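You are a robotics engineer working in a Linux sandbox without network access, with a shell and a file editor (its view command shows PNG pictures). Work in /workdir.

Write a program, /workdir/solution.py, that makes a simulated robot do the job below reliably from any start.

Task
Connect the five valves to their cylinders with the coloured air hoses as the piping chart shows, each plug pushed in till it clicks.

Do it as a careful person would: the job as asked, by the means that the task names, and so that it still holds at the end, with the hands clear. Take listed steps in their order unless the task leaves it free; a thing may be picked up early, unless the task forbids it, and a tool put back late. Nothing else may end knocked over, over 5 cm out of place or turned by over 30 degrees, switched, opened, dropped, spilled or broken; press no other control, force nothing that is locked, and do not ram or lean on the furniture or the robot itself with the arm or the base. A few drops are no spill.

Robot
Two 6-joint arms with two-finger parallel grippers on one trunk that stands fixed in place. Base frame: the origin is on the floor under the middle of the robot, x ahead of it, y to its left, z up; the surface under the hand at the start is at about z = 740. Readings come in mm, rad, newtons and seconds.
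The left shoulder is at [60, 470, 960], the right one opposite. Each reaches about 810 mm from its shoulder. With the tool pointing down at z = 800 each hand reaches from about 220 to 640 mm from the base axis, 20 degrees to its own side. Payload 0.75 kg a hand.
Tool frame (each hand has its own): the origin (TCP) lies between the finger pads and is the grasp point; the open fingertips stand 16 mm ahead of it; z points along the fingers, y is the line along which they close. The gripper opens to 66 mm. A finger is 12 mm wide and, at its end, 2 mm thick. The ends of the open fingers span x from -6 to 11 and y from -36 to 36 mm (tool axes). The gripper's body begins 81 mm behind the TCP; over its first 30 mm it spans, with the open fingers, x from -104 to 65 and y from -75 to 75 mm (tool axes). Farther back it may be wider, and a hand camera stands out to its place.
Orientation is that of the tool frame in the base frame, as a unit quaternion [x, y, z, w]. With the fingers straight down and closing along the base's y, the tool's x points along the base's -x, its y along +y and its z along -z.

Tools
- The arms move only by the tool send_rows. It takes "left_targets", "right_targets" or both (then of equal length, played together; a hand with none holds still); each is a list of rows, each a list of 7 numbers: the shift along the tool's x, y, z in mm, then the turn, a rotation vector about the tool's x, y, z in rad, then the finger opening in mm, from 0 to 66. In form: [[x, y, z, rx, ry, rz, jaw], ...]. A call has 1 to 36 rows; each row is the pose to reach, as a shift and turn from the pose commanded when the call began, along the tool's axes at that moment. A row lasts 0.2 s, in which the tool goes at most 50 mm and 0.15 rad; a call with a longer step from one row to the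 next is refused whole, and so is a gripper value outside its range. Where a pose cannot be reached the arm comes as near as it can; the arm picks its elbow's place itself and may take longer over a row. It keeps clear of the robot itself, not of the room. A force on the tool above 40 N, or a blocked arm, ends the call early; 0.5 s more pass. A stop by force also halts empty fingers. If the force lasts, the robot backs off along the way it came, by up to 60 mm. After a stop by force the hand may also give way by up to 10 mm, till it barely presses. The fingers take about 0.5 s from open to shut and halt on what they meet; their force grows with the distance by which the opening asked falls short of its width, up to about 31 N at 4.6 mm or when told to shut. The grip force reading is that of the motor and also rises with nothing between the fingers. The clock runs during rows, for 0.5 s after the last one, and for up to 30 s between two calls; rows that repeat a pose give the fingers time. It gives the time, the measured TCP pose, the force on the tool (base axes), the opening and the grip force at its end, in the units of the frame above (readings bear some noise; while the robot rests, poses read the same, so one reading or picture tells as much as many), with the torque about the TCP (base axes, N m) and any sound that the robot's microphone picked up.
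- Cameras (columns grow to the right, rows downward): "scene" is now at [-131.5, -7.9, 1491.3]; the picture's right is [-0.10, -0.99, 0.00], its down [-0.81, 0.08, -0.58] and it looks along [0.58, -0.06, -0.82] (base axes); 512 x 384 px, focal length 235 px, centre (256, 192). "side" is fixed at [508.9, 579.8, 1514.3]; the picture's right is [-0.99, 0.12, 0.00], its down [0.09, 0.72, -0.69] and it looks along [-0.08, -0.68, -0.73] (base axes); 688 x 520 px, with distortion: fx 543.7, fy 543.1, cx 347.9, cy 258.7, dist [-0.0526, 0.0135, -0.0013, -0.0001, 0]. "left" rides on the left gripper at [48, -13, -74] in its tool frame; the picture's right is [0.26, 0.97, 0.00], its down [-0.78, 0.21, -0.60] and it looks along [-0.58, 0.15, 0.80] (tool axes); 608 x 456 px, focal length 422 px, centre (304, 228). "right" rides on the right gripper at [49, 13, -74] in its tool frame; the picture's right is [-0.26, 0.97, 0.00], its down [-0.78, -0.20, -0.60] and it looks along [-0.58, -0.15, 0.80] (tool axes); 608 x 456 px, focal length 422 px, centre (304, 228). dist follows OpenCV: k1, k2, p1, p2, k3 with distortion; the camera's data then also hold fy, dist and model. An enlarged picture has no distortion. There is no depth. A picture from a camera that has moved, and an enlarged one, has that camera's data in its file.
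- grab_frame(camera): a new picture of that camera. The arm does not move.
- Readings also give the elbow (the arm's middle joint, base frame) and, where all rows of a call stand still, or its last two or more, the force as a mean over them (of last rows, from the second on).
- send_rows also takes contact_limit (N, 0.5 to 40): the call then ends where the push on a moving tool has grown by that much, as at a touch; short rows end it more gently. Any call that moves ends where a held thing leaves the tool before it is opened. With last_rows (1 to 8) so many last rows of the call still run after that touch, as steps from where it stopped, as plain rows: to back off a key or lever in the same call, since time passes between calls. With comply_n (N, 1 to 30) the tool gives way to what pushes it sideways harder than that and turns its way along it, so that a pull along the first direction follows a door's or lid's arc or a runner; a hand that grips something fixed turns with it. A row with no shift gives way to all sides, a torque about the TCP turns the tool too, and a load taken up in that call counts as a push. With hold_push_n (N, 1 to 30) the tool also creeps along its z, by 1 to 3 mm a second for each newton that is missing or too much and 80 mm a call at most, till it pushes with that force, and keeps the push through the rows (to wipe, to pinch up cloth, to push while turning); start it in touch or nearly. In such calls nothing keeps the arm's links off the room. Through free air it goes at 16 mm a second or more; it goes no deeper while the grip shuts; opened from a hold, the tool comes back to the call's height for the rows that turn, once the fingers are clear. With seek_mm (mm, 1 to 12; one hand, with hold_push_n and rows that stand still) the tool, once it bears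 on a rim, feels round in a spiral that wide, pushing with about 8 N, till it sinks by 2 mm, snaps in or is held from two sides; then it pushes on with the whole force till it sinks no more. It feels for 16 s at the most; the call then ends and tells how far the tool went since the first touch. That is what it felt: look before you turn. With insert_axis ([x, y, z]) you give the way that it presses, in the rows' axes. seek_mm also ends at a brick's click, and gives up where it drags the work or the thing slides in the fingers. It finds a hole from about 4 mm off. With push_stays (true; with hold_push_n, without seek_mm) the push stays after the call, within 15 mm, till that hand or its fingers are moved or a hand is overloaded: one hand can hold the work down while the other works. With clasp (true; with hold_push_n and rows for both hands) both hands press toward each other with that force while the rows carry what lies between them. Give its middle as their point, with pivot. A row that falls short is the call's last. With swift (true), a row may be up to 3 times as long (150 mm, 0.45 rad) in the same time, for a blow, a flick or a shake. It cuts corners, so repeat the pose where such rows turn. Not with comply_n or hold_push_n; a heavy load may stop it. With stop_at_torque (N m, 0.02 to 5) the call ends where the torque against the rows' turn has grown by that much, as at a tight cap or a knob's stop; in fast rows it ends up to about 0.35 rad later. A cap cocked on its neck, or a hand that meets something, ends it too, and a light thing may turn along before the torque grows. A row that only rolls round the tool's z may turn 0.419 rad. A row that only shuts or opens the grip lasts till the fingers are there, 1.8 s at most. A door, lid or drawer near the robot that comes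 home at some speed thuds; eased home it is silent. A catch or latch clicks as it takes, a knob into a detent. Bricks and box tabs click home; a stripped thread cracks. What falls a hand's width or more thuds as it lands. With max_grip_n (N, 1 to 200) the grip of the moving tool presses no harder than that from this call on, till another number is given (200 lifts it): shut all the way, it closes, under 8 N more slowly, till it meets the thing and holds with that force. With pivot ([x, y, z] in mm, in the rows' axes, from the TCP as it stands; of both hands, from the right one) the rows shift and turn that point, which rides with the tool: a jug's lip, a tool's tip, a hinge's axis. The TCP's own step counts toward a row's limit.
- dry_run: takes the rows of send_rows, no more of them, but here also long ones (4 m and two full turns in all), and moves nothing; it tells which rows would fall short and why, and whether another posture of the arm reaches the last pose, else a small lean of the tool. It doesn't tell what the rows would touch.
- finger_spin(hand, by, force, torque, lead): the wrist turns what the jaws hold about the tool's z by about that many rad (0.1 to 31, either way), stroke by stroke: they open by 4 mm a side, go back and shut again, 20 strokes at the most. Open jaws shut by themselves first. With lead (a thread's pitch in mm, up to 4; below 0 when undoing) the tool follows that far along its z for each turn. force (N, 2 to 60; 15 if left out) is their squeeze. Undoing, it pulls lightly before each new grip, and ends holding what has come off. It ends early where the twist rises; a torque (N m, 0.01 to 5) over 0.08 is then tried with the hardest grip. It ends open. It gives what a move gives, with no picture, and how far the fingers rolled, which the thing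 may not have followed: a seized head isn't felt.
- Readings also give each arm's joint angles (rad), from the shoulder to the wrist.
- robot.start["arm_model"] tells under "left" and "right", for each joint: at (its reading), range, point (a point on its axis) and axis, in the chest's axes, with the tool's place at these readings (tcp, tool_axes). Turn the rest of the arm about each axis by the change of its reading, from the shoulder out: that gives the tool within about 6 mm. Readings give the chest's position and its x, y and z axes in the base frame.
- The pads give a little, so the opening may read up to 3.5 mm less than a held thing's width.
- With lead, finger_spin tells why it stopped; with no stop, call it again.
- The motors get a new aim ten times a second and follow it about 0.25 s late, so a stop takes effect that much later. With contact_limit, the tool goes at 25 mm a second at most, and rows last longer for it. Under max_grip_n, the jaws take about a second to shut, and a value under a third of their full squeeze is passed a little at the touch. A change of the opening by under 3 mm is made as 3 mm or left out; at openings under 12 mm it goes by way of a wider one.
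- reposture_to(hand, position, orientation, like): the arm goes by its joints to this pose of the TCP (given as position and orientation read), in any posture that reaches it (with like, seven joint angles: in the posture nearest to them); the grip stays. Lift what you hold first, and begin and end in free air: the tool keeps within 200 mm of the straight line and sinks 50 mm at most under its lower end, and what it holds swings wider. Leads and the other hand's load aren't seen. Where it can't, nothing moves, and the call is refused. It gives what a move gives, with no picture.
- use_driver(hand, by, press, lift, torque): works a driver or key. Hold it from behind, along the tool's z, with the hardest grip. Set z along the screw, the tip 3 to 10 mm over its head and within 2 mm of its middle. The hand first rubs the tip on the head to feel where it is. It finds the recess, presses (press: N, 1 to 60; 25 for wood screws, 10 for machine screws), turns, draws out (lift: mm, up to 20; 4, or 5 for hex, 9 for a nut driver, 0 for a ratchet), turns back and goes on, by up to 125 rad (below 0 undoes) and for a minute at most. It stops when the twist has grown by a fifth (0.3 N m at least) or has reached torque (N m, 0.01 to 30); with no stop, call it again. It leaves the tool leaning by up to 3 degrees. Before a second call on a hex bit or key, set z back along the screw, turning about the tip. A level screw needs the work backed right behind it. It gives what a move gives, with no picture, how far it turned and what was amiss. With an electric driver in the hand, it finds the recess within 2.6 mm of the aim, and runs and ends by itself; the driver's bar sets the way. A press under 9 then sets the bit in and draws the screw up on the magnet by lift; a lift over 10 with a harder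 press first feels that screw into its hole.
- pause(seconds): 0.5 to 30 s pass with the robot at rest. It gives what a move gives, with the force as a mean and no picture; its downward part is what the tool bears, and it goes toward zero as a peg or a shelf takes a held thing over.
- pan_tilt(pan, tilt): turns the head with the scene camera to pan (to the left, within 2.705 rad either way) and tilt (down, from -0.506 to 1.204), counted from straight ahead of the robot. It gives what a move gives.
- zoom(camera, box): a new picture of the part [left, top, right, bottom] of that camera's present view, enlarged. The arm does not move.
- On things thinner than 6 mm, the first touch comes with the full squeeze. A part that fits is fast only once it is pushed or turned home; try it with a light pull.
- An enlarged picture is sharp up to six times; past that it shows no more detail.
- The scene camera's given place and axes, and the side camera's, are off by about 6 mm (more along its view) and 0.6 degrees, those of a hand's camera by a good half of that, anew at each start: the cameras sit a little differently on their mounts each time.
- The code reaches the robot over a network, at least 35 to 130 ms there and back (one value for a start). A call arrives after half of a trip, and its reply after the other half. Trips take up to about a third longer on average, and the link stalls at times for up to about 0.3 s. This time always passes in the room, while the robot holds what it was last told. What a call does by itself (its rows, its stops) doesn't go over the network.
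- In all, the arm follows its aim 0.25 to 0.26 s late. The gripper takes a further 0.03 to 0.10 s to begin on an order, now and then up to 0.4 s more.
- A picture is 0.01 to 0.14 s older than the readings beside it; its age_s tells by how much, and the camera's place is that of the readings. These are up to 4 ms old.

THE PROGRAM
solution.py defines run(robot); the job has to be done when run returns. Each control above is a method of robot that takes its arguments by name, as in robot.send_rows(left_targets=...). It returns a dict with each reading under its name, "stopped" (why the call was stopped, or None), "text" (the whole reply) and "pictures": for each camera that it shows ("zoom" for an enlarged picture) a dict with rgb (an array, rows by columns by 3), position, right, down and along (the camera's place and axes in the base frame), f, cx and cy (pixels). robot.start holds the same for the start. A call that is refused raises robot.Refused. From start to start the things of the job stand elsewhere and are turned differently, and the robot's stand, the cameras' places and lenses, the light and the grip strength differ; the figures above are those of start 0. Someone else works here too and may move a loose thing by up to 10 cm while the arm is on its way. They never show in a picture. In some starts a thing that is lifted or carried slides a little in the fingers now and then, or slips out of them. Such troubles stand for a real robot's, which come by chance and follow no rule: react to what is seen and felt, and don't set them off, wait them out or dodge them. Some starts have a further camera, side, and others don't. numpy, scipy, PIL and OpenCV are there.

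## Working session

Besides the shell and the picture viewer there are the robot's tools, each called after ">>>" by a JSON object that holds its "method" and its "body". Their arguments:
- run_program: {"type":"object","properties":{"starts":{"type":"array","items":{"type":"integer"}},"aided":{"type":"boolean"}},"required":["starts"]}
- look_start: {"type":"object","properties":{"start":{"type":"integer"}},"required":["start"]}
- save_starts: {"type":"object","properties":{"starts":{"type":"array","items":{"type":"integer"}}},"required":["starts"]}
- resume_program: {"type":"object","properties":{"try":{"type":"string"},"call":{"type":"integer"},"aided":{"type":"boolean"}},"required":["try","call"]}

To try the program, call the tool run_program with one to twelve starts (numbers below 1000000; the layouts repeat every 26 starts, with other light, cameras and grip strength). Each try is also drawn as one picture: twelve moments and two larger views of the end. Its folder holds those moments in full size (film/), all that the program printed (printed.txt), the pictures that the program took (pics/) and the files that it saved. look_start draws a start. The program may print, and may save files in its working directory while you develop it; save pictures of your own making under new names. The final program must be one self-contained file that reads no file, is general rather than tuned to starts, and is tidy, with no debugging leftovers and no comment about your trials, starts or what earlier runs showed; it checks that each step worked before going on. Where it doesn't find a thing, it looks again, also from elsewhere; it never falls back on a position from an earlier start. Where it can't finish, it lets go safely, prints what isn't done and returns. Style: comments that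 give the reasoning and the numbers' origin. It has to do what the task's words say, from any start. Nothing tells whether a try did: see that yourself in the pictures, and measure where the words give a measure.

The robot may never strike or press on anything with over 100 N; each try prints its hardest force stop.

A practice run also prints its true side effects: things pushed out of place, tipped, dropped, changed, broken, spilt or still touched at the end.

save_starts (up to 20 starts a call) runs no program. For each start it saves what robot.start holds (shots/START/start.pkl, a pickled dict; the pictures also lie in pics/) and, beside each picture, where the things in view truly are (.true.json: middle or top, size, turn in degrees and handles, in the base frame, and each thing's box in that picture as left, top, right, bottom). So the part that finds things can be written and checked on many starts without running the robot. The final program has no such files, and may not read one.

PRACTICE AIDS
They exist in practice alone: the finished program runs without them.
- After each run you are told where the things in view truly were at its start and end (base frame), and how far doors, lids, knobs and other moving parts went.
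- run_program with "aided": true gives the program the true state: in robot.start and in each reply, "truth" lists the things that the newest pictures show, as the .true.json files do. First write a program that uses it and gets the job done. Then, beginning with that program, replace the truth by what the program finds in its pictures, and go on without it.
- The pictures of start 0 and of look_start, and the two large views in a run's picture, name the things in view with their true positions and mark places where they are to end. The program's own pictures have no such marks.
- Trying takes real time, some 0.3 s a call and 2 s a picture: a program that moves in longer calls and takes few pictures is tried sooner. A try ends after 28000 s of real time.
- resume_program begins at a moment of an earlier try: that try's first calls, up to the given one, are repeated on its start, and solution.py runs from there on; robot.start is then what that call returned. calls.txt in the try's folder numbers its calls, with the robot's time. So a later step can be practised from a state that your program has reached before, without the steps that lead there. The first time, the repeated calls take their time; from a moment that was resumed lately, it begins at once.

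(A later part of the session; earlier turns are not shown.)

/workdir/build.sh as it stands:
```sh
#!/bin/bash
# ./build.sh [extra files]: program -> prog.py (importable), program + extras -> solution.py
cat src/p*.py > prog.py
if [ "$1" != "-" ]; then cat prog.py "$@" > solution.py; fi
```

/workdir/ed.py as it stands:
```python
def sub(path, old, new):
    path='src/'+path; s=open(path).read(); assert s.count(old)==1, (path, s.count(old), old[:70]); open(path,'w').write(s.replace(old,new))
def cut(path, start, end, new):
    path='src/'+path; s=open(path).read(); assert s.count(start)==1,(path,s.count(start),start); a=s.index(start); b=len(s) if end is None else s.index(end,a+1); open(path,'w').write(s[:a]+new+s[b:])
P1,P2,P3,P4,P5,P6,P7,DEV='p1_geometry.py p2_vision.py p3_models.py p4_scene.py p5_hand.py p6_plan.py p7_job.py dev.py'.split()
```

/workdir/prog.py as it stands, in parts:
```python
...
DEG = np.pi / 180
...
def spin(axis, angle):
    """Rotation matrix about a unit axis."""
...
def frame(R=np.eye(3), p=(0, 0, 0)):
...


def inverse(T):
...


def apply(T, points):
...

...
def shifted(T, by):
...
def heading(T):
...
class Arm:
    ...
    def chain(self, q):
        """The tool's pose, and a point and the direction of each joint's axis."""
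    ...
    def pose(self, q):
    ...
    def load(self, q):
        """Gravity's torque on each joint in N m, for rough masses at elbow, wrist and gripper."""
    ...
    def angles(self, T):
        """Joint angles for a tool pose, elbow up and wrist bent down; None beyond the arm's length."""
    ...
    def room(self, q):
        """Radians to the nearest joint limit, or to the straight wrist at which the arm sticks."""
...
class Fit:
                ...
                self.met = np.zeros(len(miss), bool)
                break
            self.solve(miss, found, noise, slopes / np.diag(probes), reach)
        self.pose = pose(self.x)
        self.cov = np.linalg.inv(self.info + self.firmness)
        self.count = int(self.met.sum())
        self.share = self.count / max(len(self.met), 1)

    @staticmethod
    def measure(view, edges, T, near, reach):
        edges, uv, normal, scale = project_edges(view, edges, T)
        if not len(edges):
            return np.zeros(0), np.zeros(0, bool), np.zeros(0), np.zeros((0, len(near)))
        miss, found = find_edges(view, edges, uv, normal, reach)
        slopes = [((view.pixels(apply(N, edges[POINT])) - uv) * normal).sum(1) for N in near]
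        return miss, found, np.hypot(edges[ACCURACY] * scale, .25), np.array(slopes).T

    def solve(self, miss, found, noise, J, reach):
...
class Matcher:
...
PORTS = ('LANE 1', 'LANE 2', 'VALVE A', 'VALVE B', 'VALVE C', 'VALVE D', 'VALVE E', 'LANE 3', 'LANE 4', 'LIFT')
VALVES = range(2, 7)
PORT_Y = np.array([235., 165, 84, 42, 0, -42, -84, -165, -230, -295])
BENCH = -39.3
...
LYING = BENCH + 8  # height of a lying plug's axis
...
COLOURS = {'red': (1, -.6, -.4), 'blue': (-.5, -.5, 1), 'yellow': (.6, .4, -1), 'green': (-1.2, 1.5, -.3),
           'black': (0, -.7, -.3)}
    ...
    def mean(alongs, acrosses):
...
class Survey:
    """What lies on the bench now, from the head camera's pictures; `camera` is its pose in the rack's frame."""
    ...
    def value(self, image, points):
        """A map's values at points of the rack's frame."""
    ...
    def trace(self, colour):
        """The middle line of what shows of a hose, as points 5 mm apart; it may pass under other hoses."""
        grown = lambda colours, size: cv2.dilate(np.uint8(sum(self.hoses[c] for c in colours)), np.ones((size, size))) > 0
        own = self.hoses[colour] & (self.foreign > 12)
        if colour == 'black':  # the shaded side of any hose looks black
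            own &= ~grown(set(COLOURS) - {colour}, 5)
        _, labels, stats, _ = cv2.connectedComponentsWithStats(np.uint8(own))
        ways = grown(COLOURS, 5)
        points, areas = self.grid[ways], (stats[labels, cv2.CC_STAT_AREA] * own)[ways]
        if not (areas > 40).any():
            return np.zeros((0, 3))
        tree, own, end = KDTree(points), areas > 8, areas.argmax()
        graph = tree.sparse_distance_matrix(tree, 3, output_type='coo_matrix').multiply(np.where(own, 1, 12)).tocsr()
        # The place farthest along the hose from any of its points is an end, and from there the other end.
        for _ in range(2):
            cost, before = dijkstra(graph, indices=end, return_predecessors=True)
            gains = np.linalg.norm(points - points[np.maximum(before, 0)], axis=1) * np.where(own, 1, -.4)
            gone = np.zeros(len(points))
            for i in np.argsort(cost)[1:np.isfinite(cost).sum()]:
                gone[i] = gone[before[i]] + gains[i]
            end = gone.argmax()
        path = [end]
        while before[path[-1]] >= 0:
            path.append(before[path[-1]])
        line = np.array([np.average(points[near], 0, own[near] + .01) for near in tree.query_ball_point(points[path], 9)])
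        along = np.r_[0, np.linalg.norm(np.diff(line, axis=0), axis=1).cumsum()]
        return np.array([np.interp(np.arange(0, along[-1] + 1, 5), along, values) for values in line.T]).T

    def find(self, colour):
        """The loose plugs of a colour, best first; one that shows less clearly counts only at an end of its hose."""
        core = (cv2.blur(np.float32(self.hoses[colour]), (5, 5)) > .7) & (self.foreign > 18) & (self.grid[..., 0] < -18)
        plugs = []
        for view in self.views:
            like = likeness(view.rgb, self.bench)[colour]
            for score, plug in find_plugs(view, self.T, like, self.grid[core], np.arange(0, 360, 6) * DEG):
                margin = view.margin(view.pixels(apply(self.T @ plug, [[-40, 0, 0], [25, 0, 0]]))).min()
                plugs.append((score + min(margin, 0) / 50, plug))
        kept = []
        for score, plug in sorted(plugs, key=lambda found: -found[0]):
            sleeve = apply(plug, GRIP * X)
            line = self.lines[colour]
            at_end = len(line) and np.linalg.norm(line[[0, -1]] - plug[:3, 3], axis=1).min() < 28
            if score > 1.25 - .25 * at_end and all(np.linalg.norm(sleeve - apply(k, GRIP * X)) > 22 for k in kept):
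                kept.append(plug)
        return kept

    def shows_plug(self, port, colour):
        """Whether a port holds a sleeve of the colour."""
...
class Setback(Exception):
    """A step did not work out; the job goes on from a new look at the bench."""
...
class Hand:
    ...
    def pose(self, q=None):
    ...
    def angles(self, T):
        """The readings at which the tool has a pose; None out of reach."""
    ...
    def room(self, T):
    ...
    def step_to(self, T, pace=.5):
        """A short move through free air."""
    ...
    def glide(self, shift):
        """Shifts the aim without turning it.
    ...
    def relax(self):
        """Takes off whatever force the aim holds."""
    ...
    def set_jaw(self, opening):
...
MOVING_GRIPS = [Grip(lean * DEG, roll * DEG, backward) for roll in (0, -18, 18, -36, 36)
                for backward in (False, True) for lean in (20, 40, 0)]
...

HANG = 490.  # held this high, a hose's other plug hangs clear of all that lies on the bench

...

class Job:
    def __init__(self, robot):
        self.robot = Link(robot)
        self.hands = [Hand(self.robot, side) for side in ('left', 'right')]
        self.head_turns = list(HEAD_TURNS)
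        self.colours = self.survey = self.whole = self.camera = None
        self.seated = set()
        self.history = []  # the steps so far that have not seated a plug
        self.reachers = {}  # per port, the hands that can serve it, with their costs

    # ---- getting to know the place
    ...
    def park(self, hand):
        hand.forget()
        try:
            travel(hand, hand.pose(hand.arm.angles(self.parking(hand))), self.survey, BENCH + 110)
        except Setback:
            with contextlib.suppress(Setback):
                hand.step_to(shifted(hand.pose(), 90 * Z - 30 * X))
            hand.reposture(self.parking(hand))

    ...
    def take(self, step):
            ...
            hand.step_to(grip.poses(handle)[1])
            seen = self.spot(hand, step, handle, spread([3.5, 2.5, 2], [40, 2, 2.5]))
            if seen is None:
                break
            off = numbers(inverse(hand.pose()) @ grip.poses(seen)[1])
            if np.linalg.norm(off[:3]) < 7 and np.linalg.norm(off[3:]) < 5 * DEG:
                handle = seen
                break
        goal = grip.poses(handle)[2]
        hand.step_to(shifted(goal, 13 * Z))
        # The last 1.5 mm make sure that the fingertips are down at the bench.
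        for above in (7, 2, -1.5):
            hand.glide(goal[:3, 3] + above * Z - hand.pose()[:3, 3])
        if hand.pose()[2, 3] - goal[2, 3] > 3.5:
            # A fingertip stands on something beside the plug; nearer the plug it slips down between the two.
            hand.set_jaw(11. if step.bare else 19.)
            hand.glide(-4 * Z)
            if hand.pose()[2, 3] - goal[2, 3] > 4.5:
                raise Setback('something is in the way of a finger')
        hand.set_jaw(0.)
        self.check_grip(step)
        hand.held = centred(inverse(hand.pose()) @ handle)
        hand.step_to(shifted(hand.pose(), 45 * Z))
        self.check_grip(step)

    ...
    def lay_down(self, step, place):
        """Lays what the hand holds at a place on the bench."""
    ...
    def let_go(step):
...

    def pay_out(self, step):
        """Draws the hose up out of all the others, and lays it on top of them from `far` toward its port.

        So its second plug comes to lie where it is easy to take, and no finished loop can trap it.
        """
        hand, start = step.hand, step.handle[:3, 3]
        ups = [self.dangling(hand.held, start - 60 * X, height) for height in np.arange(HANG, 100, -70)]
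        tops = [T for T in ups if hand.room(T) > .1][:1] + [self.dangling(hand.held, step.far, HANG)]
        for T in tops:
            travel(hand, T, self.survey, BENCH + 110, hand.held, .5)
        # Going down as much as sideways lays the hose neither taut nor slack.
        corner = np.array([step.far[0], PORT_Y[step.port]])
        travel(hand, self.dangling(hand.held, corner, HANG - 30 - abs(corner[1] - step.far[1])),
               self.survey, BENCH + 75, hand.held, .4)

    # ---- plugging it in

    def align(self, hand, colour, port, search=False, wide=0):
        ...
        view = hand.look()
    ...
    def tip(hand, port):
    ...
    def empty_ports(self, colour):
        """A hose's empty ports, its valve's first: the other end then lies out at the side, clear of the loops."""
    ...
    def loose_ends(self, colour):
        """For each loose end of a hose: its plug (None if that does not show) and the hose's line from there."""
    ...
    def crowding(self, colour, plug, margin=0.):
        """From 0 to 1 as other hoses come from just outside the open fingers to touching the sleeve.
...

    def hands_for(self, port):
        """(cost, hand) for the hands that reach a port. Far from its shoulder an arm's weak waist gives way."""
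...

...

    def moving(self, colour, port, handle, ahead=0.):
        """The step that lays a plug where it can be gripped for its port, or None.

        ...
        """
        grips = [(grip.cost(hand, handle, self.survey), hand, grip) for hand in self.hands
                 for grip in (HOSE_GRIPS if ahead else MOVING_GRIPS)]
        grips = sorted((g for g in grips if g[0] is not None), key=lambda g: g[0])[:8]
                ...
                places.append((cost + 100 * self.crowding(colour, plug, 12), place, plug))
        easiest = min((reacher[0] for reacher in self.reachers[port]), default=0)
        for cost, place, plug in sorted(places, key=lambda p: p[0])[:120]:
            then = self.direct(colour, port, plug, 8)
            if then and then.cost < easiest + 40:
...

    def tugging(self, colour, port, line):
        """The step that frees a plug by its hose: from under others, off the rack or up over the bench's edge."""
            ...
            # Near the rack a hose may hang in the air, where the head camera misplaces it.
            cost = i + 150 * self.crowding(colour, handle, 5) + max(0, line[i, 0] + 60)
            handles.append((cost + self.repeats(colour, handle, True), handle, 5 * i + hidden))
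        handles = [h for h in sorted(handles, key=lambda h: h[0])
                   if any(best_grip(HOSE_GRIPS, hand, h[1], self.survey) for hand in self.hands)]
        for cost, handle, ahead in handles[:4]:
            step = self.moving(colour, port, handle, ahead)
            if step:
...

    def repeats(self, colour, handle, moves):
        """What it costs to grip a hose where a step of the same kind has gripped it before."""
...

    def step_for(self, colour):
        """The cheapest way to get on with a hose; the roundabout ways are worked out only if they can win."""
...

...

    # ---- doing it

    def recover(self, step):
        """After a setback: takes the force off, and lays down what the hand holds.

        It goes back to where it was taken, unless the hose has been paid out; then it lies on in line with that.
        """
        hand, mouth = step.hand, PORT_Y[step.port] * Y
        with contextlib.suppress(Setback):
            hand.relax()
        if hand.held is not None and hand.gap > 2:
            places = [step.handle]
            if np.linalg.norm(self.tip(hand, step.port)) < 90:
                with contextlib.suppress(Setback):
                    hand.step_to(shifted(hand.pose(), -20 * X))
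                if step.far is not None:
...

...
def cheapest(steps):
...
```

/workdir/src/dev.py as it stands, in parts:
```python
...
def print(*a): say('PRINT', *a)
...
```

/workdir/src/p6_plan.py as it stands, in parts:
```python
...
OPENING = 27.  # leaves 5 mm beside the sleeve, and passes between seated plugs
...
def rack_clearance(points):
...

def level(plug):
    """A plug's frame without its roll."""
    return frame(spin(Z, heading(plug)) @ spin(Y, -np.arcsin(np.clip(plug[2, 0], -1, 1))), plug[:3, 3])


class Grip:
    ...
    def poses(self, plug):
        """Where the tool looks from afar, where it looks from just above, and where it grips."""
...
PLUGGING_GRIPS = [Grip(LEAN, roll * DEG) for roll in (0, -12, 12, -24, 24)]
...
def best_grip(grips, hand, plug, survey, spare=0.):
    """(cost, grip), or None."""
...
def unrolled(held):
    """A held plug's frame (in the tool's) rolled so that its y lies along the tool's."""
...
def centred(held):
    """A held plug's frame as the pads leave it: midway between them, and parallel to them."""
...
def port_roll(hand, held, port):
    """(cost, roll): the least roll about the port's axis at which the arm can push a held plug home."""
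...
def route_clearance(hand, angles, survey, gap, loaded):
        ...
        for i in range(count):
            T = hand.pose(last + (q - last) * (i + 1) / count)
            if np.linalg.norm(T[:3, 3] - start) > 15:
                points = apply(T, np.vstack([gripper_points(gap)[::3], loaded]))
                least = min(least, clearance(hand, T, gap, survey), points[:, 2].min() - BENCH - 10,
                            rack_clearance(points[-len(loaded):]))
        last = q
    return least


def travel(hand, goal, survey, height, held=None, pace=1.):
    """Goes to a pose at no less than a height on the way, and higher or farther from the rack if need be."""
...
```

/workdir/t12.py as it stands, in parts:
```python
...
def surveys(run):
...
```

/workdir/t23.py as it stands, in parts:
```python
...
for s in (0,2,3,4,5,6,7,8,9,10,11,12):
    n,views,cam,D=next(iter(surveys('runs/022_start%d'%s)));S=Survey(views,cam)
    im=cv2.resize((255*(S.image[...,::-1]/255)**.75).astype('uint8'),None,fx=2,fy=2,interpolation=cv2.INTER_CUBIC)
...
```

View /workdir/v/a.png

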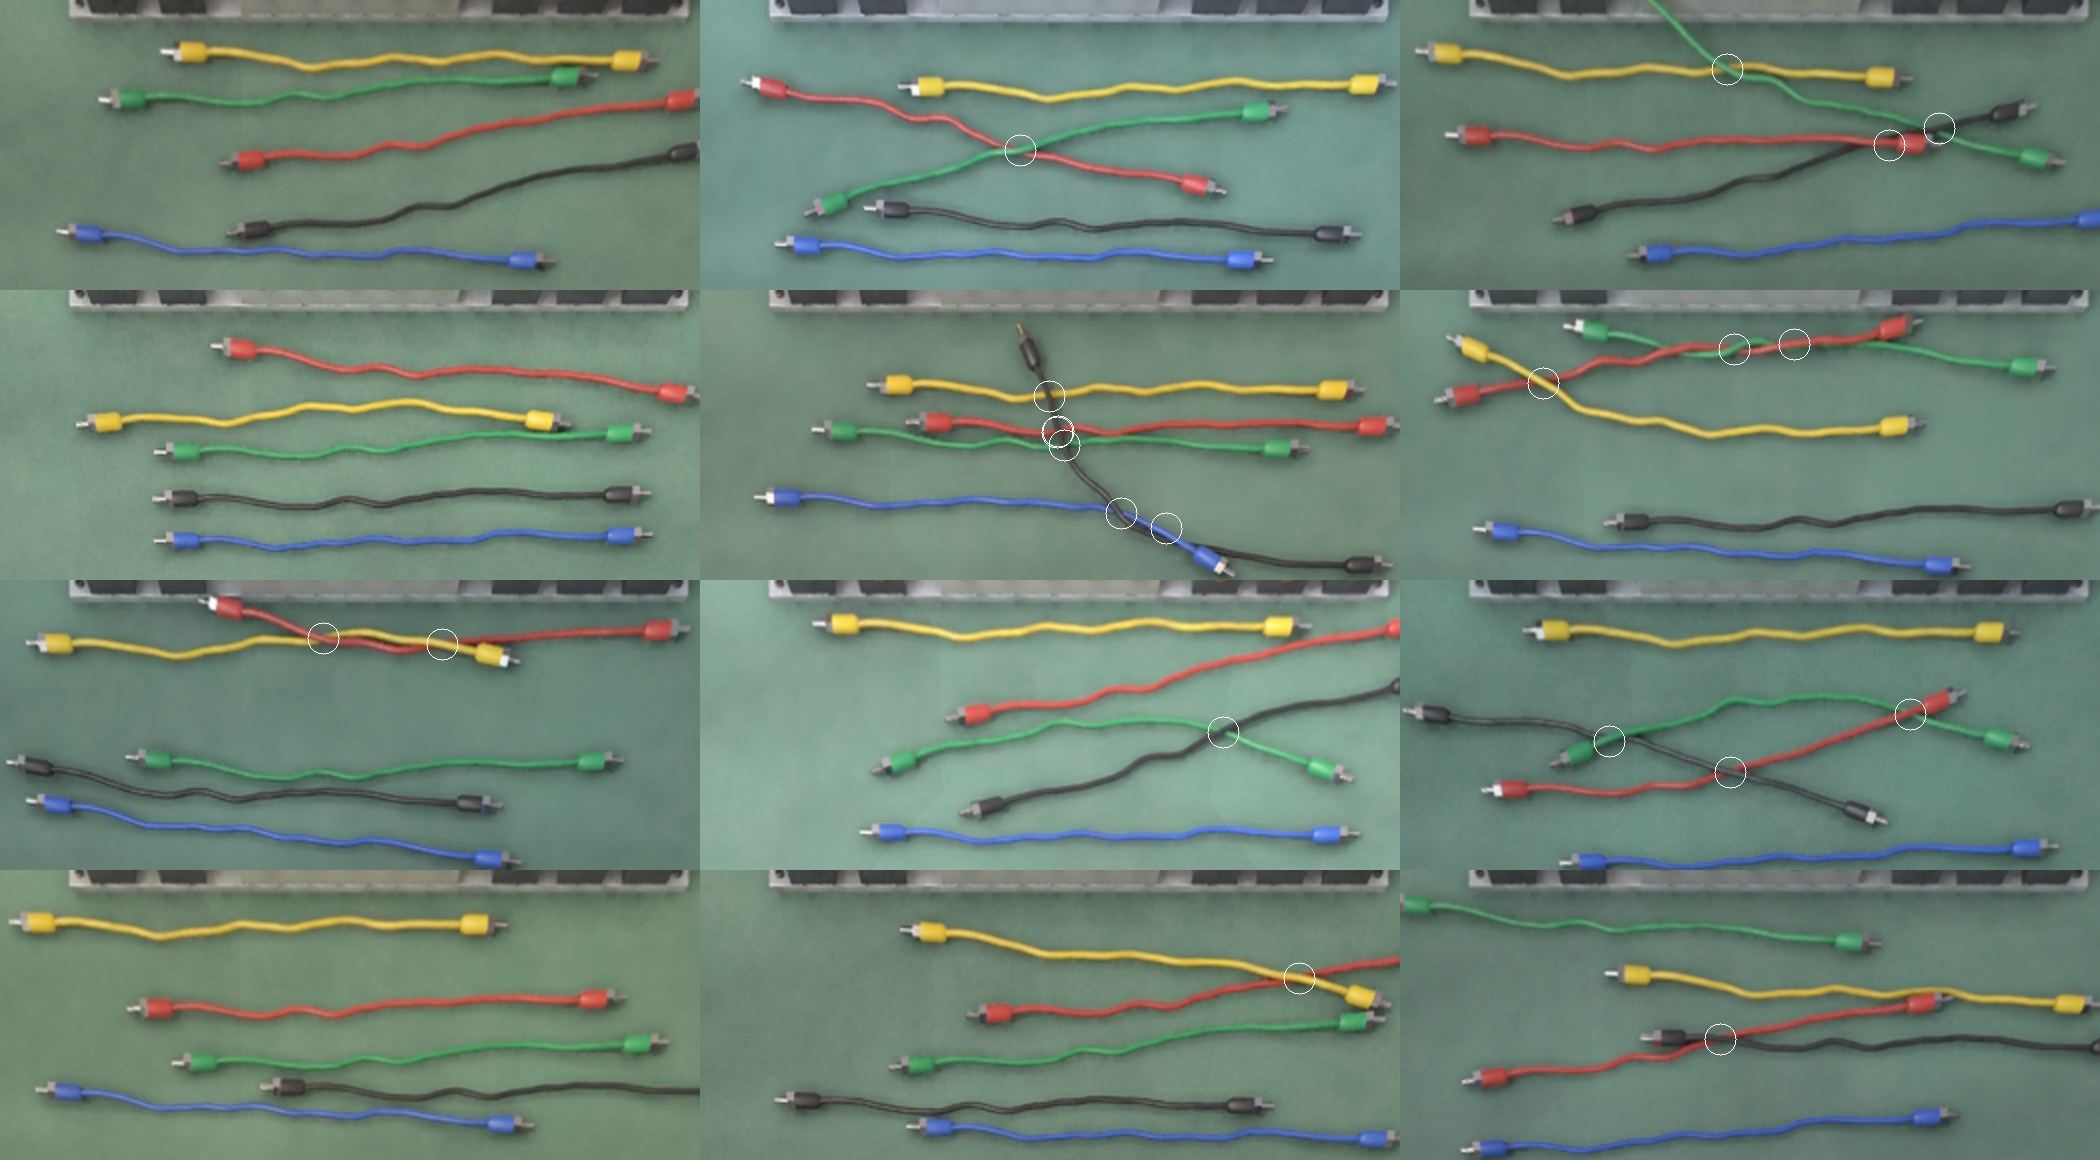

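```bash
cd /workdir && cp -r src old/src_024 && cat > e_a.py <<'EOF'
from ed import *
# ---- survey
sub(P4,"""        tree, own, end = KDTree(points), areas > 8, areas.argmax()
""","""        # The start is the largest piece of the hose; a lone shadow by a foreign thing is not taken for it.
        tree, own, groups = KDTree(points), areas > 8, cv2.connectedComponents(np.uint8(ways))[1][ways]
        sure = own & (self.foreign[ways] > 30)
        end = (areas * (1 + 100 * sure * (groups == np.bincount(groups, sure).argmax()))).argmax()
""")
sub(P4,"""    def find(self, colour):
""","""    def covers(self, colour):
        \"\"\"The hoses that lie on top of this one: where they pass, its colour is missing from its line.\"\"\"
        line, others = self.lines[colour], set(COLOURS) - {colour}
        line = np.linspace(line[:-1], line[1:], 3, endpoint=False).reshape(-1, 3)
        if len(line):
            shown = ~np.any([self.hoses[c] for c in others], 0) if colour == 'black' else self.hoses[colour]
            line = line[self.value(shown, line) < .3]
        return {c for c in others if (np.linalg.norm(line[:, None] - self.lines[c], axis=2) < 6).any()}

    def find(self, colour):
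""")
# ---- plan
sub(P6,"""def level(plug):
""","""def elbow_clearance(hand, q, survey):
    \"\"\"The elbow's distance from the wall at the bench's right end; the arm is some 100 mm thick there.\"\"\"
    return apply(inverse(hand.rack), hand.arm.chain(q)[1][2])[1] - survey.right_end - 50


def level(plug):
""")
sub(P6,"""            T = hand.pose(last + (q - last) * (i + 1) / count)
""","""            now = last + (q - last) * (i + 1) / count
            T = hand.pose(now)
""")
sub(P6,"""                            rack_clearance(points[-len(loaded):]))
""","""                            rack_clearance(points[-len(loaded):]), elbow_clearance(hand, now, survey))
""")
open('src/p6_plan.py','a').write('''

# ---------------------------------------------------------------- carrying a loose hose
# A stage is a place for the held plug: x, y, height over the bench, heading and dip in degrees.
# A hose is stiff. It leaves the plug straight, and its other end hangs some 120 mm behind and 390 mm lower.

HANG = 490.  # from this height the other end clears all that lies on the bench
PLAIN_HOLD = inverse(PLUGGING_GRIPS[0].tool)


def carrying(held, stage):
    x, y, height, yaw, dip = stage
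    return frame(spin(Z, yaw * DEG) @ spin(Y, dip * DEG), (x, y, BENCH + height)) @ inverse(unrolled(held))


def can_carry(hand, held, stage, survey):
    q = hand.angles(carrying(held, stage))
    return hand.arm.room(q) > .1 and elbow_clearance(hand, q, survey) > 14


def lowering(hand, port, far):
    """The stages that set a hanging hose's other end down at `far`, and lay it from there toward a port.

    The plug points along the bench until the hose lies, for the bench is shallower than a hose is long.
    """
    s, y = hand.sign, PORT_Y[port]
    return np.array([(far[0] + 17, far[1] - s * 120, HANG, -s * 82, 0),
                     (far[0] + 17, far[1] - s * 120, 415, -s * 82, 0),
                     (far[0] * .7, far[1] - s * 330, 268, -s * 67, 10),
                     (-80, y + s * max(s * (far[1] - y) - 370, -60), 156, -s * 32, 10)])


def hoisting(hand, held, plug, top, survey):
    """The stages that draw a hose up along its own line, which shifts no other, and turn it in the air to `top`."""
    s, (x, y, _) = hand.sign, apply(plug, 200 * X)
    drawn = np.array([np.clip(x, -185, -100), s * min(s * y, 460), 150, heading(plug) / DEG, 0])
    above = np.r_[drawn[:2], HANG, drawn[3:]]
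    ups = [stage for stage in np.linspace(above, top, 26) if can_carry(hand, held, stage, survey)]
    if not ups:
        raise Setback('the hose cannot be lifted with this grip')
    stages = [drawn] * int(can_carry(hand, held, drawn, survey)) + ups[:1]
    if s * ups[0][3] > 0:  # the hose swings round behind the plug, so it turns near the rack
        halfway = ups[0] + (top - ups[0]) * ups[0][3] / (ups[0][3] - top[3])
        stages.append(np.r_[-90, halfway[1:]])
    return stages + [top]
''')
# ---- job
cut(P7,"HANG = 490.","class Job:","""# A port to fill, with the ways to serve it: (cost, hand, far). With `far` the hand first lifts the whole
# hose and lays it out afresh, so that its other plug comes to lie there.
Goal = collections.namedtuple('Goal', 'colour port ways')
# A hand takes a hose at `handle`, which is its plug or (`bare`) the hose itself, and either lays that down
# at `place` or plugs it in.
Step = collections.namedtuple('Step', 'cost colour port hand grip handle bare place far', defaults=(False, None, None))


""")
sub(P7,"""        self.reachers = {}  # per port, the hands that can serve it, with their costs
""","""        self.refuges = []  # where the thing in the hand can be laid down after a setback
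""")
cut(P7,"        goal = grip.poses(handle)[2]\n","        hand.set_jaw(0.)","""        goal = grip.poses(handle)[2]
        # In a rolled grip the lower finger, standing open, meets the bench early.
        floor = shifted(goal, (OPENING - 14) / 2 * abs(np.sin(grip.roll)) * Z)
        hand.step_to(shifted(floor, 13 * Z))
        # The last 1.5 mm make sure that the fingertips are down at the bench.
        for above in (7, 2, -1.5):
            hand.glide(floor[:3, 3] + above * Z - hand.pose()[:3, 3])
            if hand.pose()[2, 3] - floor[2, 3] > above + 3.5:
                break
        if hand.pose()[2, 3] - goal[2, 3] > 3.5:
            # A fingertip stands on something beside the plug; nearer the plug it slips down between the two.
            hand.set_jaw(11. if step.bare else 19.)
            hand.glide(-2.5 * Z)
            if hand.pose()[2, 3] - goal[2, 3] > 4.5:
                raise Setback('something is in the way of a finger')
""")
sub(P7,"""        hand.held = centred(inverse(hand.pose()) @ handle)
""","""        hand.held, self.refuges = centred(inverse(hand.pose()) @ handle), [handle]
""")
cut(P7,"    @staticmethod\n    def dangling","    # ---- plugging it in",'''    def pay_out(self, step):
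        """Draws the hose up out of all the others, and lays it on top of them from `far` toward its port.

        So its second plug comes to lie where it is easy to take, and no finished loop can trap it.
        """
        hand = step.hand
        top, *downward = lowering(hand, step.port, step.far)
        for stage in hoisting(hand, hand.held, step.handle, top, self.survey):
            travel(hand, carrying(hand.held, stage), self.survey, BENCH + 60, hand.held, .5)
        self.robot.pause(seconds=2)  # for the swing to die down
        places = [frame(spin(Z, -hand.sign * turn * DEG), (x, PORT_Y[step.port] + hand.sign * dy, LYING))
                  for turn in (70, 35) for x in (-150, -190, -120) for dy in (0, -40, 40)]
        self.refuges = sorted(places, key=lambda place: self.crowding(step.colour, place, 10)) + self.refuges
        for stage in downward:
            travel(hand, carrying(hand.held, stage), self.survey, BENCH + 60, hand.held, .4)

''')
cut(P7,"    def hands_for(self, port):","    def moving(",'''    def low_ways(self, port):
        """The ways to a port with the hose trailing on the bench. Far from its shoulder an arm's weak waist yields."""
        rolls = [(port_roll(hand, PLAIN_HOLD, port), hand) for hand in self.hands]
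        lever = lambda hand: abs(apply(hand.rack, PORT_Y[port] * Y)[1] - hand.arm.points[1, 1])
        return [(roll[0] + max(0, lever(hand) - 450) / 1.5, hand, None) for roll, hand in rolls if roll]

    def high_ways(self, colour, port, other):
        """The ways to a port that lay the hose out afresh, each with the best place for the other port's plug."""
        ways, second = [], Goal(colour, other, self.low_ways(other))
        for cost, hand, _ in self.low_ways(port):
            places = []
            # A hose that makes a quarter turn from its port ends at the last of these; the first is the slackest.
            for slack, (x, out) in zip((25, 10, 0, 5), ((-150, 300), (-150, 340), (-185, 335), (-215, 345))):
                far = np.array([x, PORT_Y[port] + hand.sign * out, LYING])
                if all(can_carry(hand, PLAIN_HOLD, stage, self.survey) for stage in lowering(hand, port, far)):
                    plug = frame(spin(Z, hand.sign * 70 * DEG), far)
                    onward, free = self.direct(second, plug, 8), self.survey.value(self.survey.foreign, far[None])[0]
                    places.append((min(onward.cost if onward else 120, 120) + 2 * max(0, 85 - free) + slack
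                                   + 60 * self.crowding(colour, plug, 35), far))
            ways += [(cost + c / 3, hand, far) for c, far in sorted(places, key=lambda place: place[0])[:1]]
        return ways

    def direct(self, goal, plug, spare=0.):
        """The step that takes a plug straight to its port, or None."""
        steps = []
        for cost, hand, far in goal.ways:
            grip = best_grip(PLUGGING_GRIPS, hand, plug, self.survey, spare)
            if grip:
                cost += (far is not None) * max(0, 100 - hand.sign * plug[1, 3]) / 5  # it lifts best on its own side
                steps.append(Step(cost + grip[0], goal.colour, goal.port, hand, grip[1], plug, far=far))
        return cheapest(steps)

''')
sub(P7,"    def moving(self, colour, port, handle, ahead=0.):","    def moving(self, goal, handle, ahead=0.):")
sub(P7,"""        grips = [(grip.cost(hand, handle, self.survey), hand, grip) for hand in self.hands
""","""        colour, port, ways = goal
        grips = [(grip.cost(hand, handle, self.survey), hand, grip) for hand in self.hands
""")
sub(P7,"min((reacher[0] for reacher in self.reachers[port]), default=0)","min(way[0] for way in ways)")
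sub(P7,"then = self.direct(colour, port, plug, 8)","then = self.direct(goal, plug, 8)")
sub(P7,"    def tugging(self, colour, port, line):","    def tugging(self, goal, line):")
sub(P7,"""            cost = i + 150 * self.crowding(colour, handle, 5) + max(0, line[i, 0] + 60)
            handles.append((cost + self.repeats(colour, handle, True), handle, 5 * i + hidden))
""","""            cost = i + 150 * self.crowding(goal.colour, handle, 5) + max(0, line[i, 0] + 60)
            handles.append((cost + self.repeats(goal.colour, handle, True), handle, 5 * i + hidden))
""")
sub(P7,"step = self.moving(colour, port, handle, ahead)","step = self.moving(goal, handle, ahead)")
cut(P7,"    def step_for(self, colour):","    # ---- doing it",'''    def step_for(self, goal, ends, extra=0.):
        """The cheapest way to bring one of some ends to a port; roundabout ones are worked out only if they can win."""
        if not goal.ways:
            return None
        plugs, steps = [plug for plug, _ in ends if plug is not None], []
        for way, least, weight in ((self.direct, 0, 130), (self.moving, 40, 70)):
            for plug in plugs:
                burden = weight * self.crowding(goal.colour, plug) + self.repeats(goal.colour, plug, least > 0)
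                if not any(step.cost < least + burden for step in steps) and (step := way(goal, plug)):
                    steps.append(step._replace(cost=step.cost + burden))
        if not any(step.cost < 110 for step in steps):
            steps += [self.tugging(goal, line) for _, line in ends]
        step = cheapest(steps)
        extra += 50 * max(0, sum(earlier.port == goal.port for earlier in self.history) - 2)
        return step and step._replace(cost=step.cost + extra)

    def first_step(self, colour, covered, woven):
        """The step that begins a loose hose.

        Lifted, a hose takes along whatever lies loose on top of it. So it waits for that to go, or if
        the hoses are woven, it is drawn out low: each end to the port on its own side, or it would kink.
        """
        ports, ends = self.empty_ports(colour), self.loose_ends(colour)
        high = None if covered else self.step_for(Goal(colour, ports[0], self.high_ways(colour, *ports)), ends)
        extra = -60 if woven else 200 if covered else 110
        if high and high.cost < extra:
            return high
        pairs = zip(sorted(ports), sorted(ends, key=lambda end: -end[1][0, 1]))
        return cheapest([high] + [self.step_for(Goal(colour, port, self.low_ways(port)), [end], extra + 20 * (port in VALVES))
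                                  for port, end in pairs])

    def next_step(self):
        """The next step: a hose that is begun is finished, or else the easiest one is begun.

        Among equals the one nearest the rack comes first, since the others' loops would cover its plugs.
        """
        woven = loose = {colour for colour in COLOURS if len(self.empty_ports(colour)) == 2}
        covers = {colour: self.survey.covers(colour) & loose for colour in loose}
        for _ in loose:
            woven = {colour for colour in woven if covers[colour] & woven}
        steps = []
        for colour in filter(self.empty_ports, COLOURS):
            if colour in loose:
                step = self.first_step(colour, bool(covers[colour]), colour in woven)
            else:
                port, = self.empty_ports(colour)
                step = self.step_for(Goal(colour, port, self.low_ways(port)), self.loose_ends(colour))
            if step:
                begun = colour not in loose or any(earlier.colour == colour for earlier in self.history[-1:])
                steps.append(step._replace(cost=step.cost - self.survey.lines[colour][:, 0].mean() - 300 * begun))
        return cheapest(steps)

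''')
cut(P7,"    def recover(self, step):","        with contextlib.suppress(Setback):\n            self.let_go(step)",'''    def recover(self, step):
        """After a setback: takes the force off, and lays down what the hand holds."""
        hand = step.hand
        with contextlib.suppress(Setback):
            hand.relax()
        if hand.held is not None and hand.gap > 2:
            if np.linalg.norm(self.tip(hand, step.port)) < 90:
                with contextlib.suppress(Setback):
                    hand.step_to(shifted(hand.pose(), -20 * X))
            for place in [p for p in self.refuges if step.grip.cost(hand, p, self.survey, -4) is not None][:2]:
                with contextlib.suppress(Setback):
                    return self.lay_down(step, place)
''')
EOF
python3 e_a.py && ./build.sh - && cat > t13.py <<'EOF'
from t12 import *
import sys,prog
def mkjob(run,D):
    class R: start=pickle.load(open('shots/%d/start.pkl'%(int(run.split('start')[1])%26),'rb'));Refused=Exception
    j=Job(R);j.colours=D['colours']
    for h,d in zip(j.hands,D['hands']): h.rack,h.mount,h.errors=d['rack'],d['mount'],d['errors']
    return j
def desc(s):
    d=lambda T:'%s %.0f'%(np.round(T[:2,3]),heading(T)/DEG)
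    return s and '%s %s %s cost %.0f %s lean %.0f roll %.0f %s %s %s'%(s.colour,PORTS[s.port],s.hand.side,s.cost,d(s.handle),s.grip.lean/DEG,s.grip.roll/DEG,'back'*s.grip.backward,'BARE'*bool(s.bare),('' if s.far is None else 'far %s'%s.far[:2]) if s.place is None else '-> '+d(s.place))
def setup(run,n,views,cam,D):
    j=mkjob(run,D);j.survey=S=Survey(views,cam);j.seated={p for p,c in enumerate(D['colours']) if S.shows_plug(p,c)}
    for p in list(j.seated):
        l=S.lines[D['colours'][p]]
        if not len(l) or np.linalg.norm(l[[0,-1],:2]-(0,PORT_Y[p]),axis=1).min()>35: j.seated.discard(p)
    return j
if __name__=='__main__':
    run=sys.argv[1];want=list(map(int,sys.argv[2:]))
    for n,views,cam,D in surveys(run):
        if want and n not in want: continue
        j=setup(run,n,views,cam,D)
        if want:
            old=j.step_for
            def spy(goal,ends,extra=0):
                s=old(goal,ends,extra);print('     ',goal.colour,PORTS[goal.port],[(round(w[0]),w[1].side[0]) for w in goal.ways],'|',desc(s));return s
            j.step_for=spy
        t=time.time();s=j.next_step();print(n,desc(s),'%.1fs'%(time.time()-t))
EOF
cat > t24.py <<'EOF'
from t13 import *
for s in (0,2,3,4,5,6,7,8,9,10,11,12):
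    run='runs/022_start%d'%s;n,views,cam,D=next(iter(surveys(run)));j=setup(run,n,views,cam,D)
    t=time.time();st=j.next_step();print(s,j.hands[0].rack[:2,3].round(),desc(st),'%.1fs'%(time.time()-t))
    for c in COLOURS:
        st=j.first_step(c,False,False);line='    '+str(desc(st))
        if st and st.far is not None:
            h=st.hand;W=lowering(h,st.port,st.far);P=hoisting(h,inverse(st.grip.tool),st.handle,W[0],j.survey)
            line+=' '+' '.join('%s%s'%(p[:4].round().astype(int).tolist(),'' if can_carry(h,PLAIN_HOLD,p,j.survey) else '!') for p in P[:-1])
        print(line.replace(', ',',').replace('lean 40 ',''))
EOF
python3 t24.py
```

```text
0 [534. -26.] green VALVE E right cost 153 [ -57. -225.] -84 lean 40 roll 12   far [-185. -419.] 2.9s
    red VALVE A left cost 108 [-143.  108.] 100 lean 0 roll 0   -> [-167.  228.] 100
    blue VALVE B right cost 41 [-242. -185.] -92 roll 0   far [-215. -303.] [-185,-385,150,-92] [-188,-344,490,-58] [-90,-278,490,0]
    yellow VALVE C left cost 144 [-33. 164.] 89 lean 0 roll 36 back  -> [-141.  244.] 89
    green VALVE E right cost 82 [ -57. -225.] -84 roll 12   far [-185. -419.] [-100,-424,150,-84] [-105,-414,490,-71] [-90,-361,490,0]
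    black VALVE D right cost 3 [-131. -346.] -76 roll 0   far [-185. -377.] [-100,-460,150,-76] [-100,-460,490,-76] [-90,-362,490,0]
2 [536. -41.] green VALVE E right cost 129 [ -93. -216.] -87 lean 40 roll 0   far [-185. -419.] 1.4s
    red VALVE A left cost 48 [-67. 285.] 75 roll 0   far [-150.  384.] [-100,460,150,75] [-101,452,490,69] [-90,366,490,0]
    blue VALVE B right cost 28 [-241. -203.] -92 roll 0   far [-150. -298.] [-185,-403,150,-92] [-177,-367,490,-64] [-90,-284,490,0]
    yellow VALVE C right cost 65 [ -66. -324.] -89 roll 12   far [-150. -340.] [-100,-460,150,-89] [-103,-441,490,-76] [-90,-335,490,0]
    green VALVE E right cost 0 [ -93. -216.] -87 roll 0   far [-185. -419.] [-100,-416,150,-87] [-108,-402,490,-67] [-90,-356,490,0]
    black VALVE D right cost 3 [-216. -292.] -90 roll 0   far [-185. -377.] [-185,-460,150,-90] [-184,-444,490,-76] [-90,-354,490,0]
3 [531. -82.] red VALVE A left cost 194 [-117.  281.] 92 lean 40 roll -12   far [-150.  384.] 0.7s
    red VALVE A left cost 72 [-117.  281.] 92 roll -12   far [-150.  384.] [-124,460,150,92] [-125,421,490,57] [-90,356,490,0]
    blue VALVE B right cost 2 [-199. -352.] -85 roll 0   far [-215. -303.] [-181,-460,150,-85] [-181,-460,490,-85] [-90,-319,490,0]
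    yellow VALVE C right cost 94 [ -59. -141.] -93 roll 24   far [-150. -340.] [-100,-341,150,-93] [-105,-321,490,-65] [-90,-277,490,0]
    green VALVE E right cost 3 [-140. -294.] -99 roll 0   far [-185. -419.] [-171,-460,150,-99] [-171,-454,490,-92] [-90,-372,490,0]
    black VALVE D right cost 13 [ -91. -267.] -77 roll 0   far [-150. -382.] [-100,-460,150,-77] [-100,-460,490,-77] [-90,-364,490,0]
4 [480. -31.] green VALVE E right cost 135 [-125. -280.] -89 lean 40 roll 0   far [-185. -419.] 4.8s
    red VALVE A left cost 140 [-40. 116.] 86 lean 0 roll -18   -> [-115.  316.] 86
    blue VALVE B right cost 51 [-227. -282.] -89 roll -12   far [-150. -298.] [-185,-460,150,-89] [-179,-426,490,-69] [-90,-313,490,0]
    yellow VALVE C left cost 42 [-114.  249.] 98 roll 0   far [-185.  335.] [-142,447,150,98] [-148,391,490,55] [-90,321,490,0]
    green VALVE E right cost 0 [-125. -280.] -89 roll 0   far [-185. -419.] [-120,-460,150,-89] [-122,-454,490,-82] [-90,-376,490,0]
    black VALVE D right cost 1 [-184. -282.] -90 roll 0   far [-185. -377.] [-184,-460,150,-90] [-182,-436,490,-69] [-90,-354,490,0]
5 [528. -83.] black VALVE D right cost 204 [-256. -325.] -90 lean 40 roll -12   far [-185. -377.] 0.9s
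    red VALVE A right cost 67 [-117. -332.] -90 roll 0   far [-185. -251.] [-116,-460,150,-90] [-116,-460,490,-90] [-90,-288,490,0]
    blue VALVE B right cost 108 [-189.  272.] 92 roll -12   far [-185. -293.] [-174,59,490,85]
    yellow VALVE C right cost 45 [ -81. -293.] -89 roll 0   far [-185. -335.] [-100,-460,150,-89] [-100,-460,490,-89] [-90,-332,490,0]
    green VALVE E right cost 3 [-139. -238.] -89 roll 0   far [-185. -419.] [-137,-438,150,-89] [-137,-438,490,-89] [-90,-365,490,0]
    black VALVE D right cost 17 [-256. -325.] -90 roll -12   far [-185. -377.] [-185,-460,150,-90] [-185,-460,490,-90] [-90,-354,490,0]
6 [538. -82.] red LANE 1 left cost 52 [-88. 293.] 103 lean 0 roll 0 back  -> [-115.  333.] 103 2.4s
    red VALVE A left cost 118 [-88. 293.] 103 lean 0 roll 0 back  -> [-115.  333.] 103
    blue VALVE B right cost 15 [-257. -201.] -92 roll 0   far [-150. -298.] [-185,-401,150,-92] [-181,-383,490,-78] [-90,-283,490,0]
    yellow VALVE C right cost 50 [-117. -154.] -83 roll 0   far [-150. -340.] [-100,-353,150,-83] [-103,-342,490,-69] [-90,-286,490,0]
    green VALVE E right cost 68 [ -59. -284.] -96 lean 0 roll 18   -> [-115. -284.] -96
    black VALVE D right cost 5 [-200. -332.] -88 roll 0   far [-185. -377.] [-185,-460,150,-88] [-185,-460,490,-88] [-90,-355,490,0]
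7 [540. -21.] yellow LANE 2 left cost 39 [-45. 298.] 89 lean 20 roll 0 back  -> [-115.  298.] 89 1.5s
    None
    blue VALVE B right cost 49 [-261. -150.] -94 roll -12   far [-215. -303.] [-185,-349,150,-94] [-188,-309,490,-52] [-90,-260,490,0]
    yellow VALVE C left cost 115 [-45. 298.] 89 lean 20 roll 0 back  -> [-115.  298.] 89
    green VALVE E right cost 0 [-163. -252.] -87 roll 0   far [-185. -419.] [-153,-452,150,-87] [-153,-446,490,-80] [-90,-373,490,0]
    black VALVE D right cost 16 [-205. -132.] -96 roll 0   far [-185. -377.] [-185,-331,150,-96] [-181,-313,490,-53] [-90,-291,490,0]
8 [486. -35.] black VALVE D right cost 147 [ -82. -367.] -72 lean 40 roll 0   far [-185. -377.] 2.3s
    red VALVE A left cost 101 [-117.   81.] 104 lean 0 roll 0   -> [-193.  201.] 104
    blue VALVE B right cost 55 [-236. -287.] -90 roll -12   far [-185. -293.] [-185,-460,150,-90] [-183,-426,490,-69] [-90,-310,490,0]
    yellow VALVE C left cost 140 [-25. 213.] 87 lean 0 roll 36 back  -> [-115.  213.] 87
    green VALVE E right cost 0 [-174. -281.] -111 roll 0   far [-185. -419.] [-185,-460,150,-111] [-182,-428,490,-72] [-90,-367,490,0]
    black VALVE D right cost 2 [ -82. -367.] -72 roll 0   far [-185. -377.] [-100,-460,150,-72] [-100,-460,490,-72] [-90,-365,490,0]
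9 [528. -33.] green LANE 4 right cost 59 [-142. -258.] -101 lean 40 roll 0    2.5s
    red VALVE A left cost 38 [-191.  244.] 94 roll 0   far [-150.  384.] [-185,443,150,94] [-177,415,490,66] [-90,348,490,0]
    blue VALVE B right cost 41 [-249. -288.] -88 roll -12   far [-215. -303.] [-185,-460,150,-88] [-186,-438,490,-75] [-90,-316,490,0]
    yellow VALVE C right cost 142 [ -34. -250.] -89 lean 0 roll -36 back  -> [-115. -330.] -89
    green VALVE E right cost 0 [-142. -258.] -101 roll 0   far [-185. -419.] [-181,-454,150,-101] [-179,-436,490,-79] [-90,-368,490,0]
    black VALVE D right cost 138 [-201.  -74.] -110 lean 0 roll 0  BARE -> [-219. -114.] -110
10 [532. -25.] yellow VALVE C left cost 147 [-34. 315.] 87 lean 0 roll 0 back  -> [-115.  315.] 87 1.4s
    red VALVE A left cost 95 [-120.  199.] 95 lean 20 roll 0   -> [-115.  239.] 95
    blue VALVE B right cost 52 [-236. -163.] -94 roll 0   far [-215. -303.] [-185,-362,150,-94] [-188,-326,490,-59] [-90,-266,490,0]
    yellow VALVE C left cost 110 [-34. 315.] 87 lean 0 roll 0 back  -> [-115.  315.] 87
    green VALVE E right cost 5 [-155. -298.] -87 roll 0   far [-150. -424.] [-145,-460,150,-87] [-145,-454,490,-80] [-90,-380,490,0]
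    black VALVE D right cost 3 [-202. -390.] -89 roll 0   far [-185. -377.] [-185,-460,150,-89] [-184,-444,490,-75] [-90,-355,490,0]
11 [533. -35.] green VALVE E right cost 172 [-133. -313.] -86 lean 40 roll 0   far [-185. -419.] 2.9s
    red VALVE A left cost 111 [-126.   60.] 97 lean 0 roll 0   -> [-167.  220.] 97
    blue VALVE B right cost 39 [-250. -334.] -90 roll 0   far [-185. -293.] [-185,-460,150,-90] [-184,-437,490,-76] [-90,-310,490,0]
    yellow VALVE C right cost 116 [-112. -320.] -109 lean 0 roll 0   -> [-167. -360.] -109
    green VALVE E right cost 17 [-133. -313.] -86 roll 0   far [-185. -419.] [-118,-460,150,-86] [-120,-454,490,-79] [-90,-378,490,0]
    black VALVE D right cost 3 [-216. -203.] -90 roll 0   far [-185. -377.] [-185,-403,150,-90] [-182,-380,490,-62] [-90,-327,490,0]
12 [480. -83.] green VALVE E right cost 127 [ -54. -109.] -95 lean 0 roll -18 back  -> [-193. -109.] -95 2.1s
    red VALVE A left cost 52 [-190.  265.] 102 roll 0   far [-150.  384.] [-185,460,150,102] [-170,405,490,50] [-90,351,490,0]
    blue VALVE B right cost 23 [-227. -188.] -84 roll -12   far [-185. -293.] [-185,-387,150,-84] [-184,-370,490,-71] [-90,-279,490,0]
    yellow VALVE C right cost 43 [-116. -330.] -93 roll 0   far [-185. -335.] [-125,-460,150,-93] [-125,-460,490,-93] [-90,-330,490,0]
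    green VALVE E right cost 91 [ -54. -109.] -95 lean 0 roll -18 back  -> [-193. -109.] -95
    black VALVE D right cost 3 [-158. -369.] -90 roll 0   far [-185. -377.] [-158,-460,150,-90] [-158,-460,490,-90] [-90,-354,490,0]
```

```bash
cd /workdir && cat > t25.py <<'EOF'
from t13 import *
for s in (0,2,3,4,12):
    run='runs/022_start%d'%s;n,views,cam,D=next(iter(surveys(run)));j=setup(run,n,views,cam,D)
    for c in ('red','yellow','blue'):
        port,other=j.empty_ports(c);second=Goal(c,other,j.low_ways(other));o=[]
        for cost,hand,_ in j.low_ways(port):
            o.append('%s %.0f:'%(hand.side[0],cost))
            for x,out in ((-150, 300), (-150, 340), (-185, 335), (-215, 345)):
                far = np.array([x, PORT_Y[port] + hand.sign * out, LYING]);plug = frame(spin(Z, hand.sign * 70 * DEG), far)
                on=j.direct(second,plug,8)
                o.append('[%s on %s free %.0f]'%(''.join('01'[bool(can_carry(hand, PLAIN_HOLD, st, j.survey))] for st in lowering(hand, port, far)),on and round(on.cost),j.survey.value(j.survey.foreign, far[None])[0]))
        print(s,c,[round(w[0]) for w in second.ways],' '.join(o))
run='runs/022_start7';n,views,cam,D=next(iter(surveys(run)));j=setup(run,n,views,cam,D)
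for plug,line in j.loose_ends('red'):
    print(plug is not None and (plug[:3,3].round(),heading(plug)/DEG),[ (h.side,best_grip(MOVING_GRIPS,h,plug,j.survey)) for h in j.hands] if plug is not None else 0)
EOF
python3 t25.py
```

```text
0 red [0] l 0: [1111 on 0 free 40] [1111 on None free 2] [1111 on None free 5] [1111 on None free 0] r 84: [1100 on None free 151] [1111 on None free 151] [1111 on None free 117] [1111 on None free 89]
0 yellow [0] l 47: [1111 on 0 free 120] [1111 on 0 free 82] [1111 on 0 free 85] [1111 on 0 free 74] r 0: [1111 on None free 151] [1111 on None free 151] [1111 on None free 117] [1111 on None free 89]
0 blue [0] l 3: [1111 on None free 80] [1111 on None free 42] [1111 on None free 45] [1111 on None free 33] r 39: [1111 on 0 free 151] [1111 on 0 free 151] [1111 on 0 free 117] [1111 on 0 free 89]
2 red [0] l 0: [1111 on 0 free 40] [1111 on None free 2] [1111 on None free 5] [1111 on None free 0] r 74: [1100 on None free 151] [1111 on None free 151] [1111 on None free 117] [1111 on None free 89]
2 yellow [0] l 57: [1111 on 0 free 120] [1111 on 0 free 82] [1111 on 0 free 85] [1111 on 0 free 75] r 0: [1111 on None free 150] [1111 on None free 151] [1111 on None free 117] [1111 on None free 89]
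2 blue [0] l 13: [1111 on None free 80] [1111 on None free 42] [1111 on None free 45] [1111 on None free 35] r 25: [1111 on 0 free 151] [1111 on 0 free 151] [1111 on 0 free 119] [1111 on 0 free 87]
3 red [0] l 18: [1111 on 0 free 40] [1111 on None free 2] [1111 on None free 5] [1111 on None free 0] r 23: [1111 on None free 155] [1111 on None free 156] [1111 on None free 121] [1111 on None free 92]
3 yellow [0, 126] l 119: [1100 on 0 free 120] [1110 on 0 free 82] [1110 on 0 free 85] [1110 on 0 free 74] r 0: [1111 on 126 free 151] [1111 on 126 free 151] [1111 on 126 free 117] [1111 on 126 free 89]
3 blue [0] l 63: [1110 on None free 80] [1111 on None free 42] [1111 on None free 45] [1111 on None free 33] r 0: [1111 on 0 free 155] [1111 on 0 free 151] [1111 on 0 free 117] [1111 on 0 free 89]
4 red [0] l 0: [1111 on 0 free 42] [1111 on None free 4] [1111 on None free 5] [1111 on None free 0] r 64: [1111 on None free 120] [1111 on None free 119] [1111 on None free 85] [1111 on None free 57]
4 yellow [0] l 41: [1111 on 0 free 120] [1111 on 0 free 84] [1111 on 0 free 85] [1111 on 12 free 57] r 0: [1111 on None free 120] [1111 on None free 118] [1111 on None free 86] [1111 on None free 56]
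4 blue [0] l 6: [1111 on None free 82] [1111 on None free 44] [1111 on None free 45] [1111 on None free 33] r 20: [1111 on 0 free 120] [1111 on 0 free 120] [1111 on 0 free 86] [1111 on 13 free 58]
12 red [0] l 12: [1111 on 0 free 40] [1111 on None free 2] [1111 on None free 5] [1111 on None free 0] r 14: [1111 on None free 120] [1111 on None free 120] [1111 on None free 87] [1111 on None free 58]
12 yellow [0, 92] l 94: [1110 on 0 free 120] [1111 on 0 free 82] [1111 on 0 free 85] [1111 on 12 free 58] r 0: [1111 on 92 free 120] [1111 on 92 free 120] [1111 on 92 free 87] [1111 on 105 free 58]
12 blue [0] l 48: [1111 on None free 80] [1111 on None free 42] [1111 on None free 45] [1111 on None free 35] r 0: [1111 on 0 free 120] [1111 on 0 free 120] [1111 on 0 free 87] [1111 on 12 free 58]
False 0
(array([ -31., -318.,  -31.]), np.float64(-88.49828409647199)) [('left', None), ('right', (np.float64(57.46135509380635), <prog.Grip object at 0x7fbb07d09da0>))]
```

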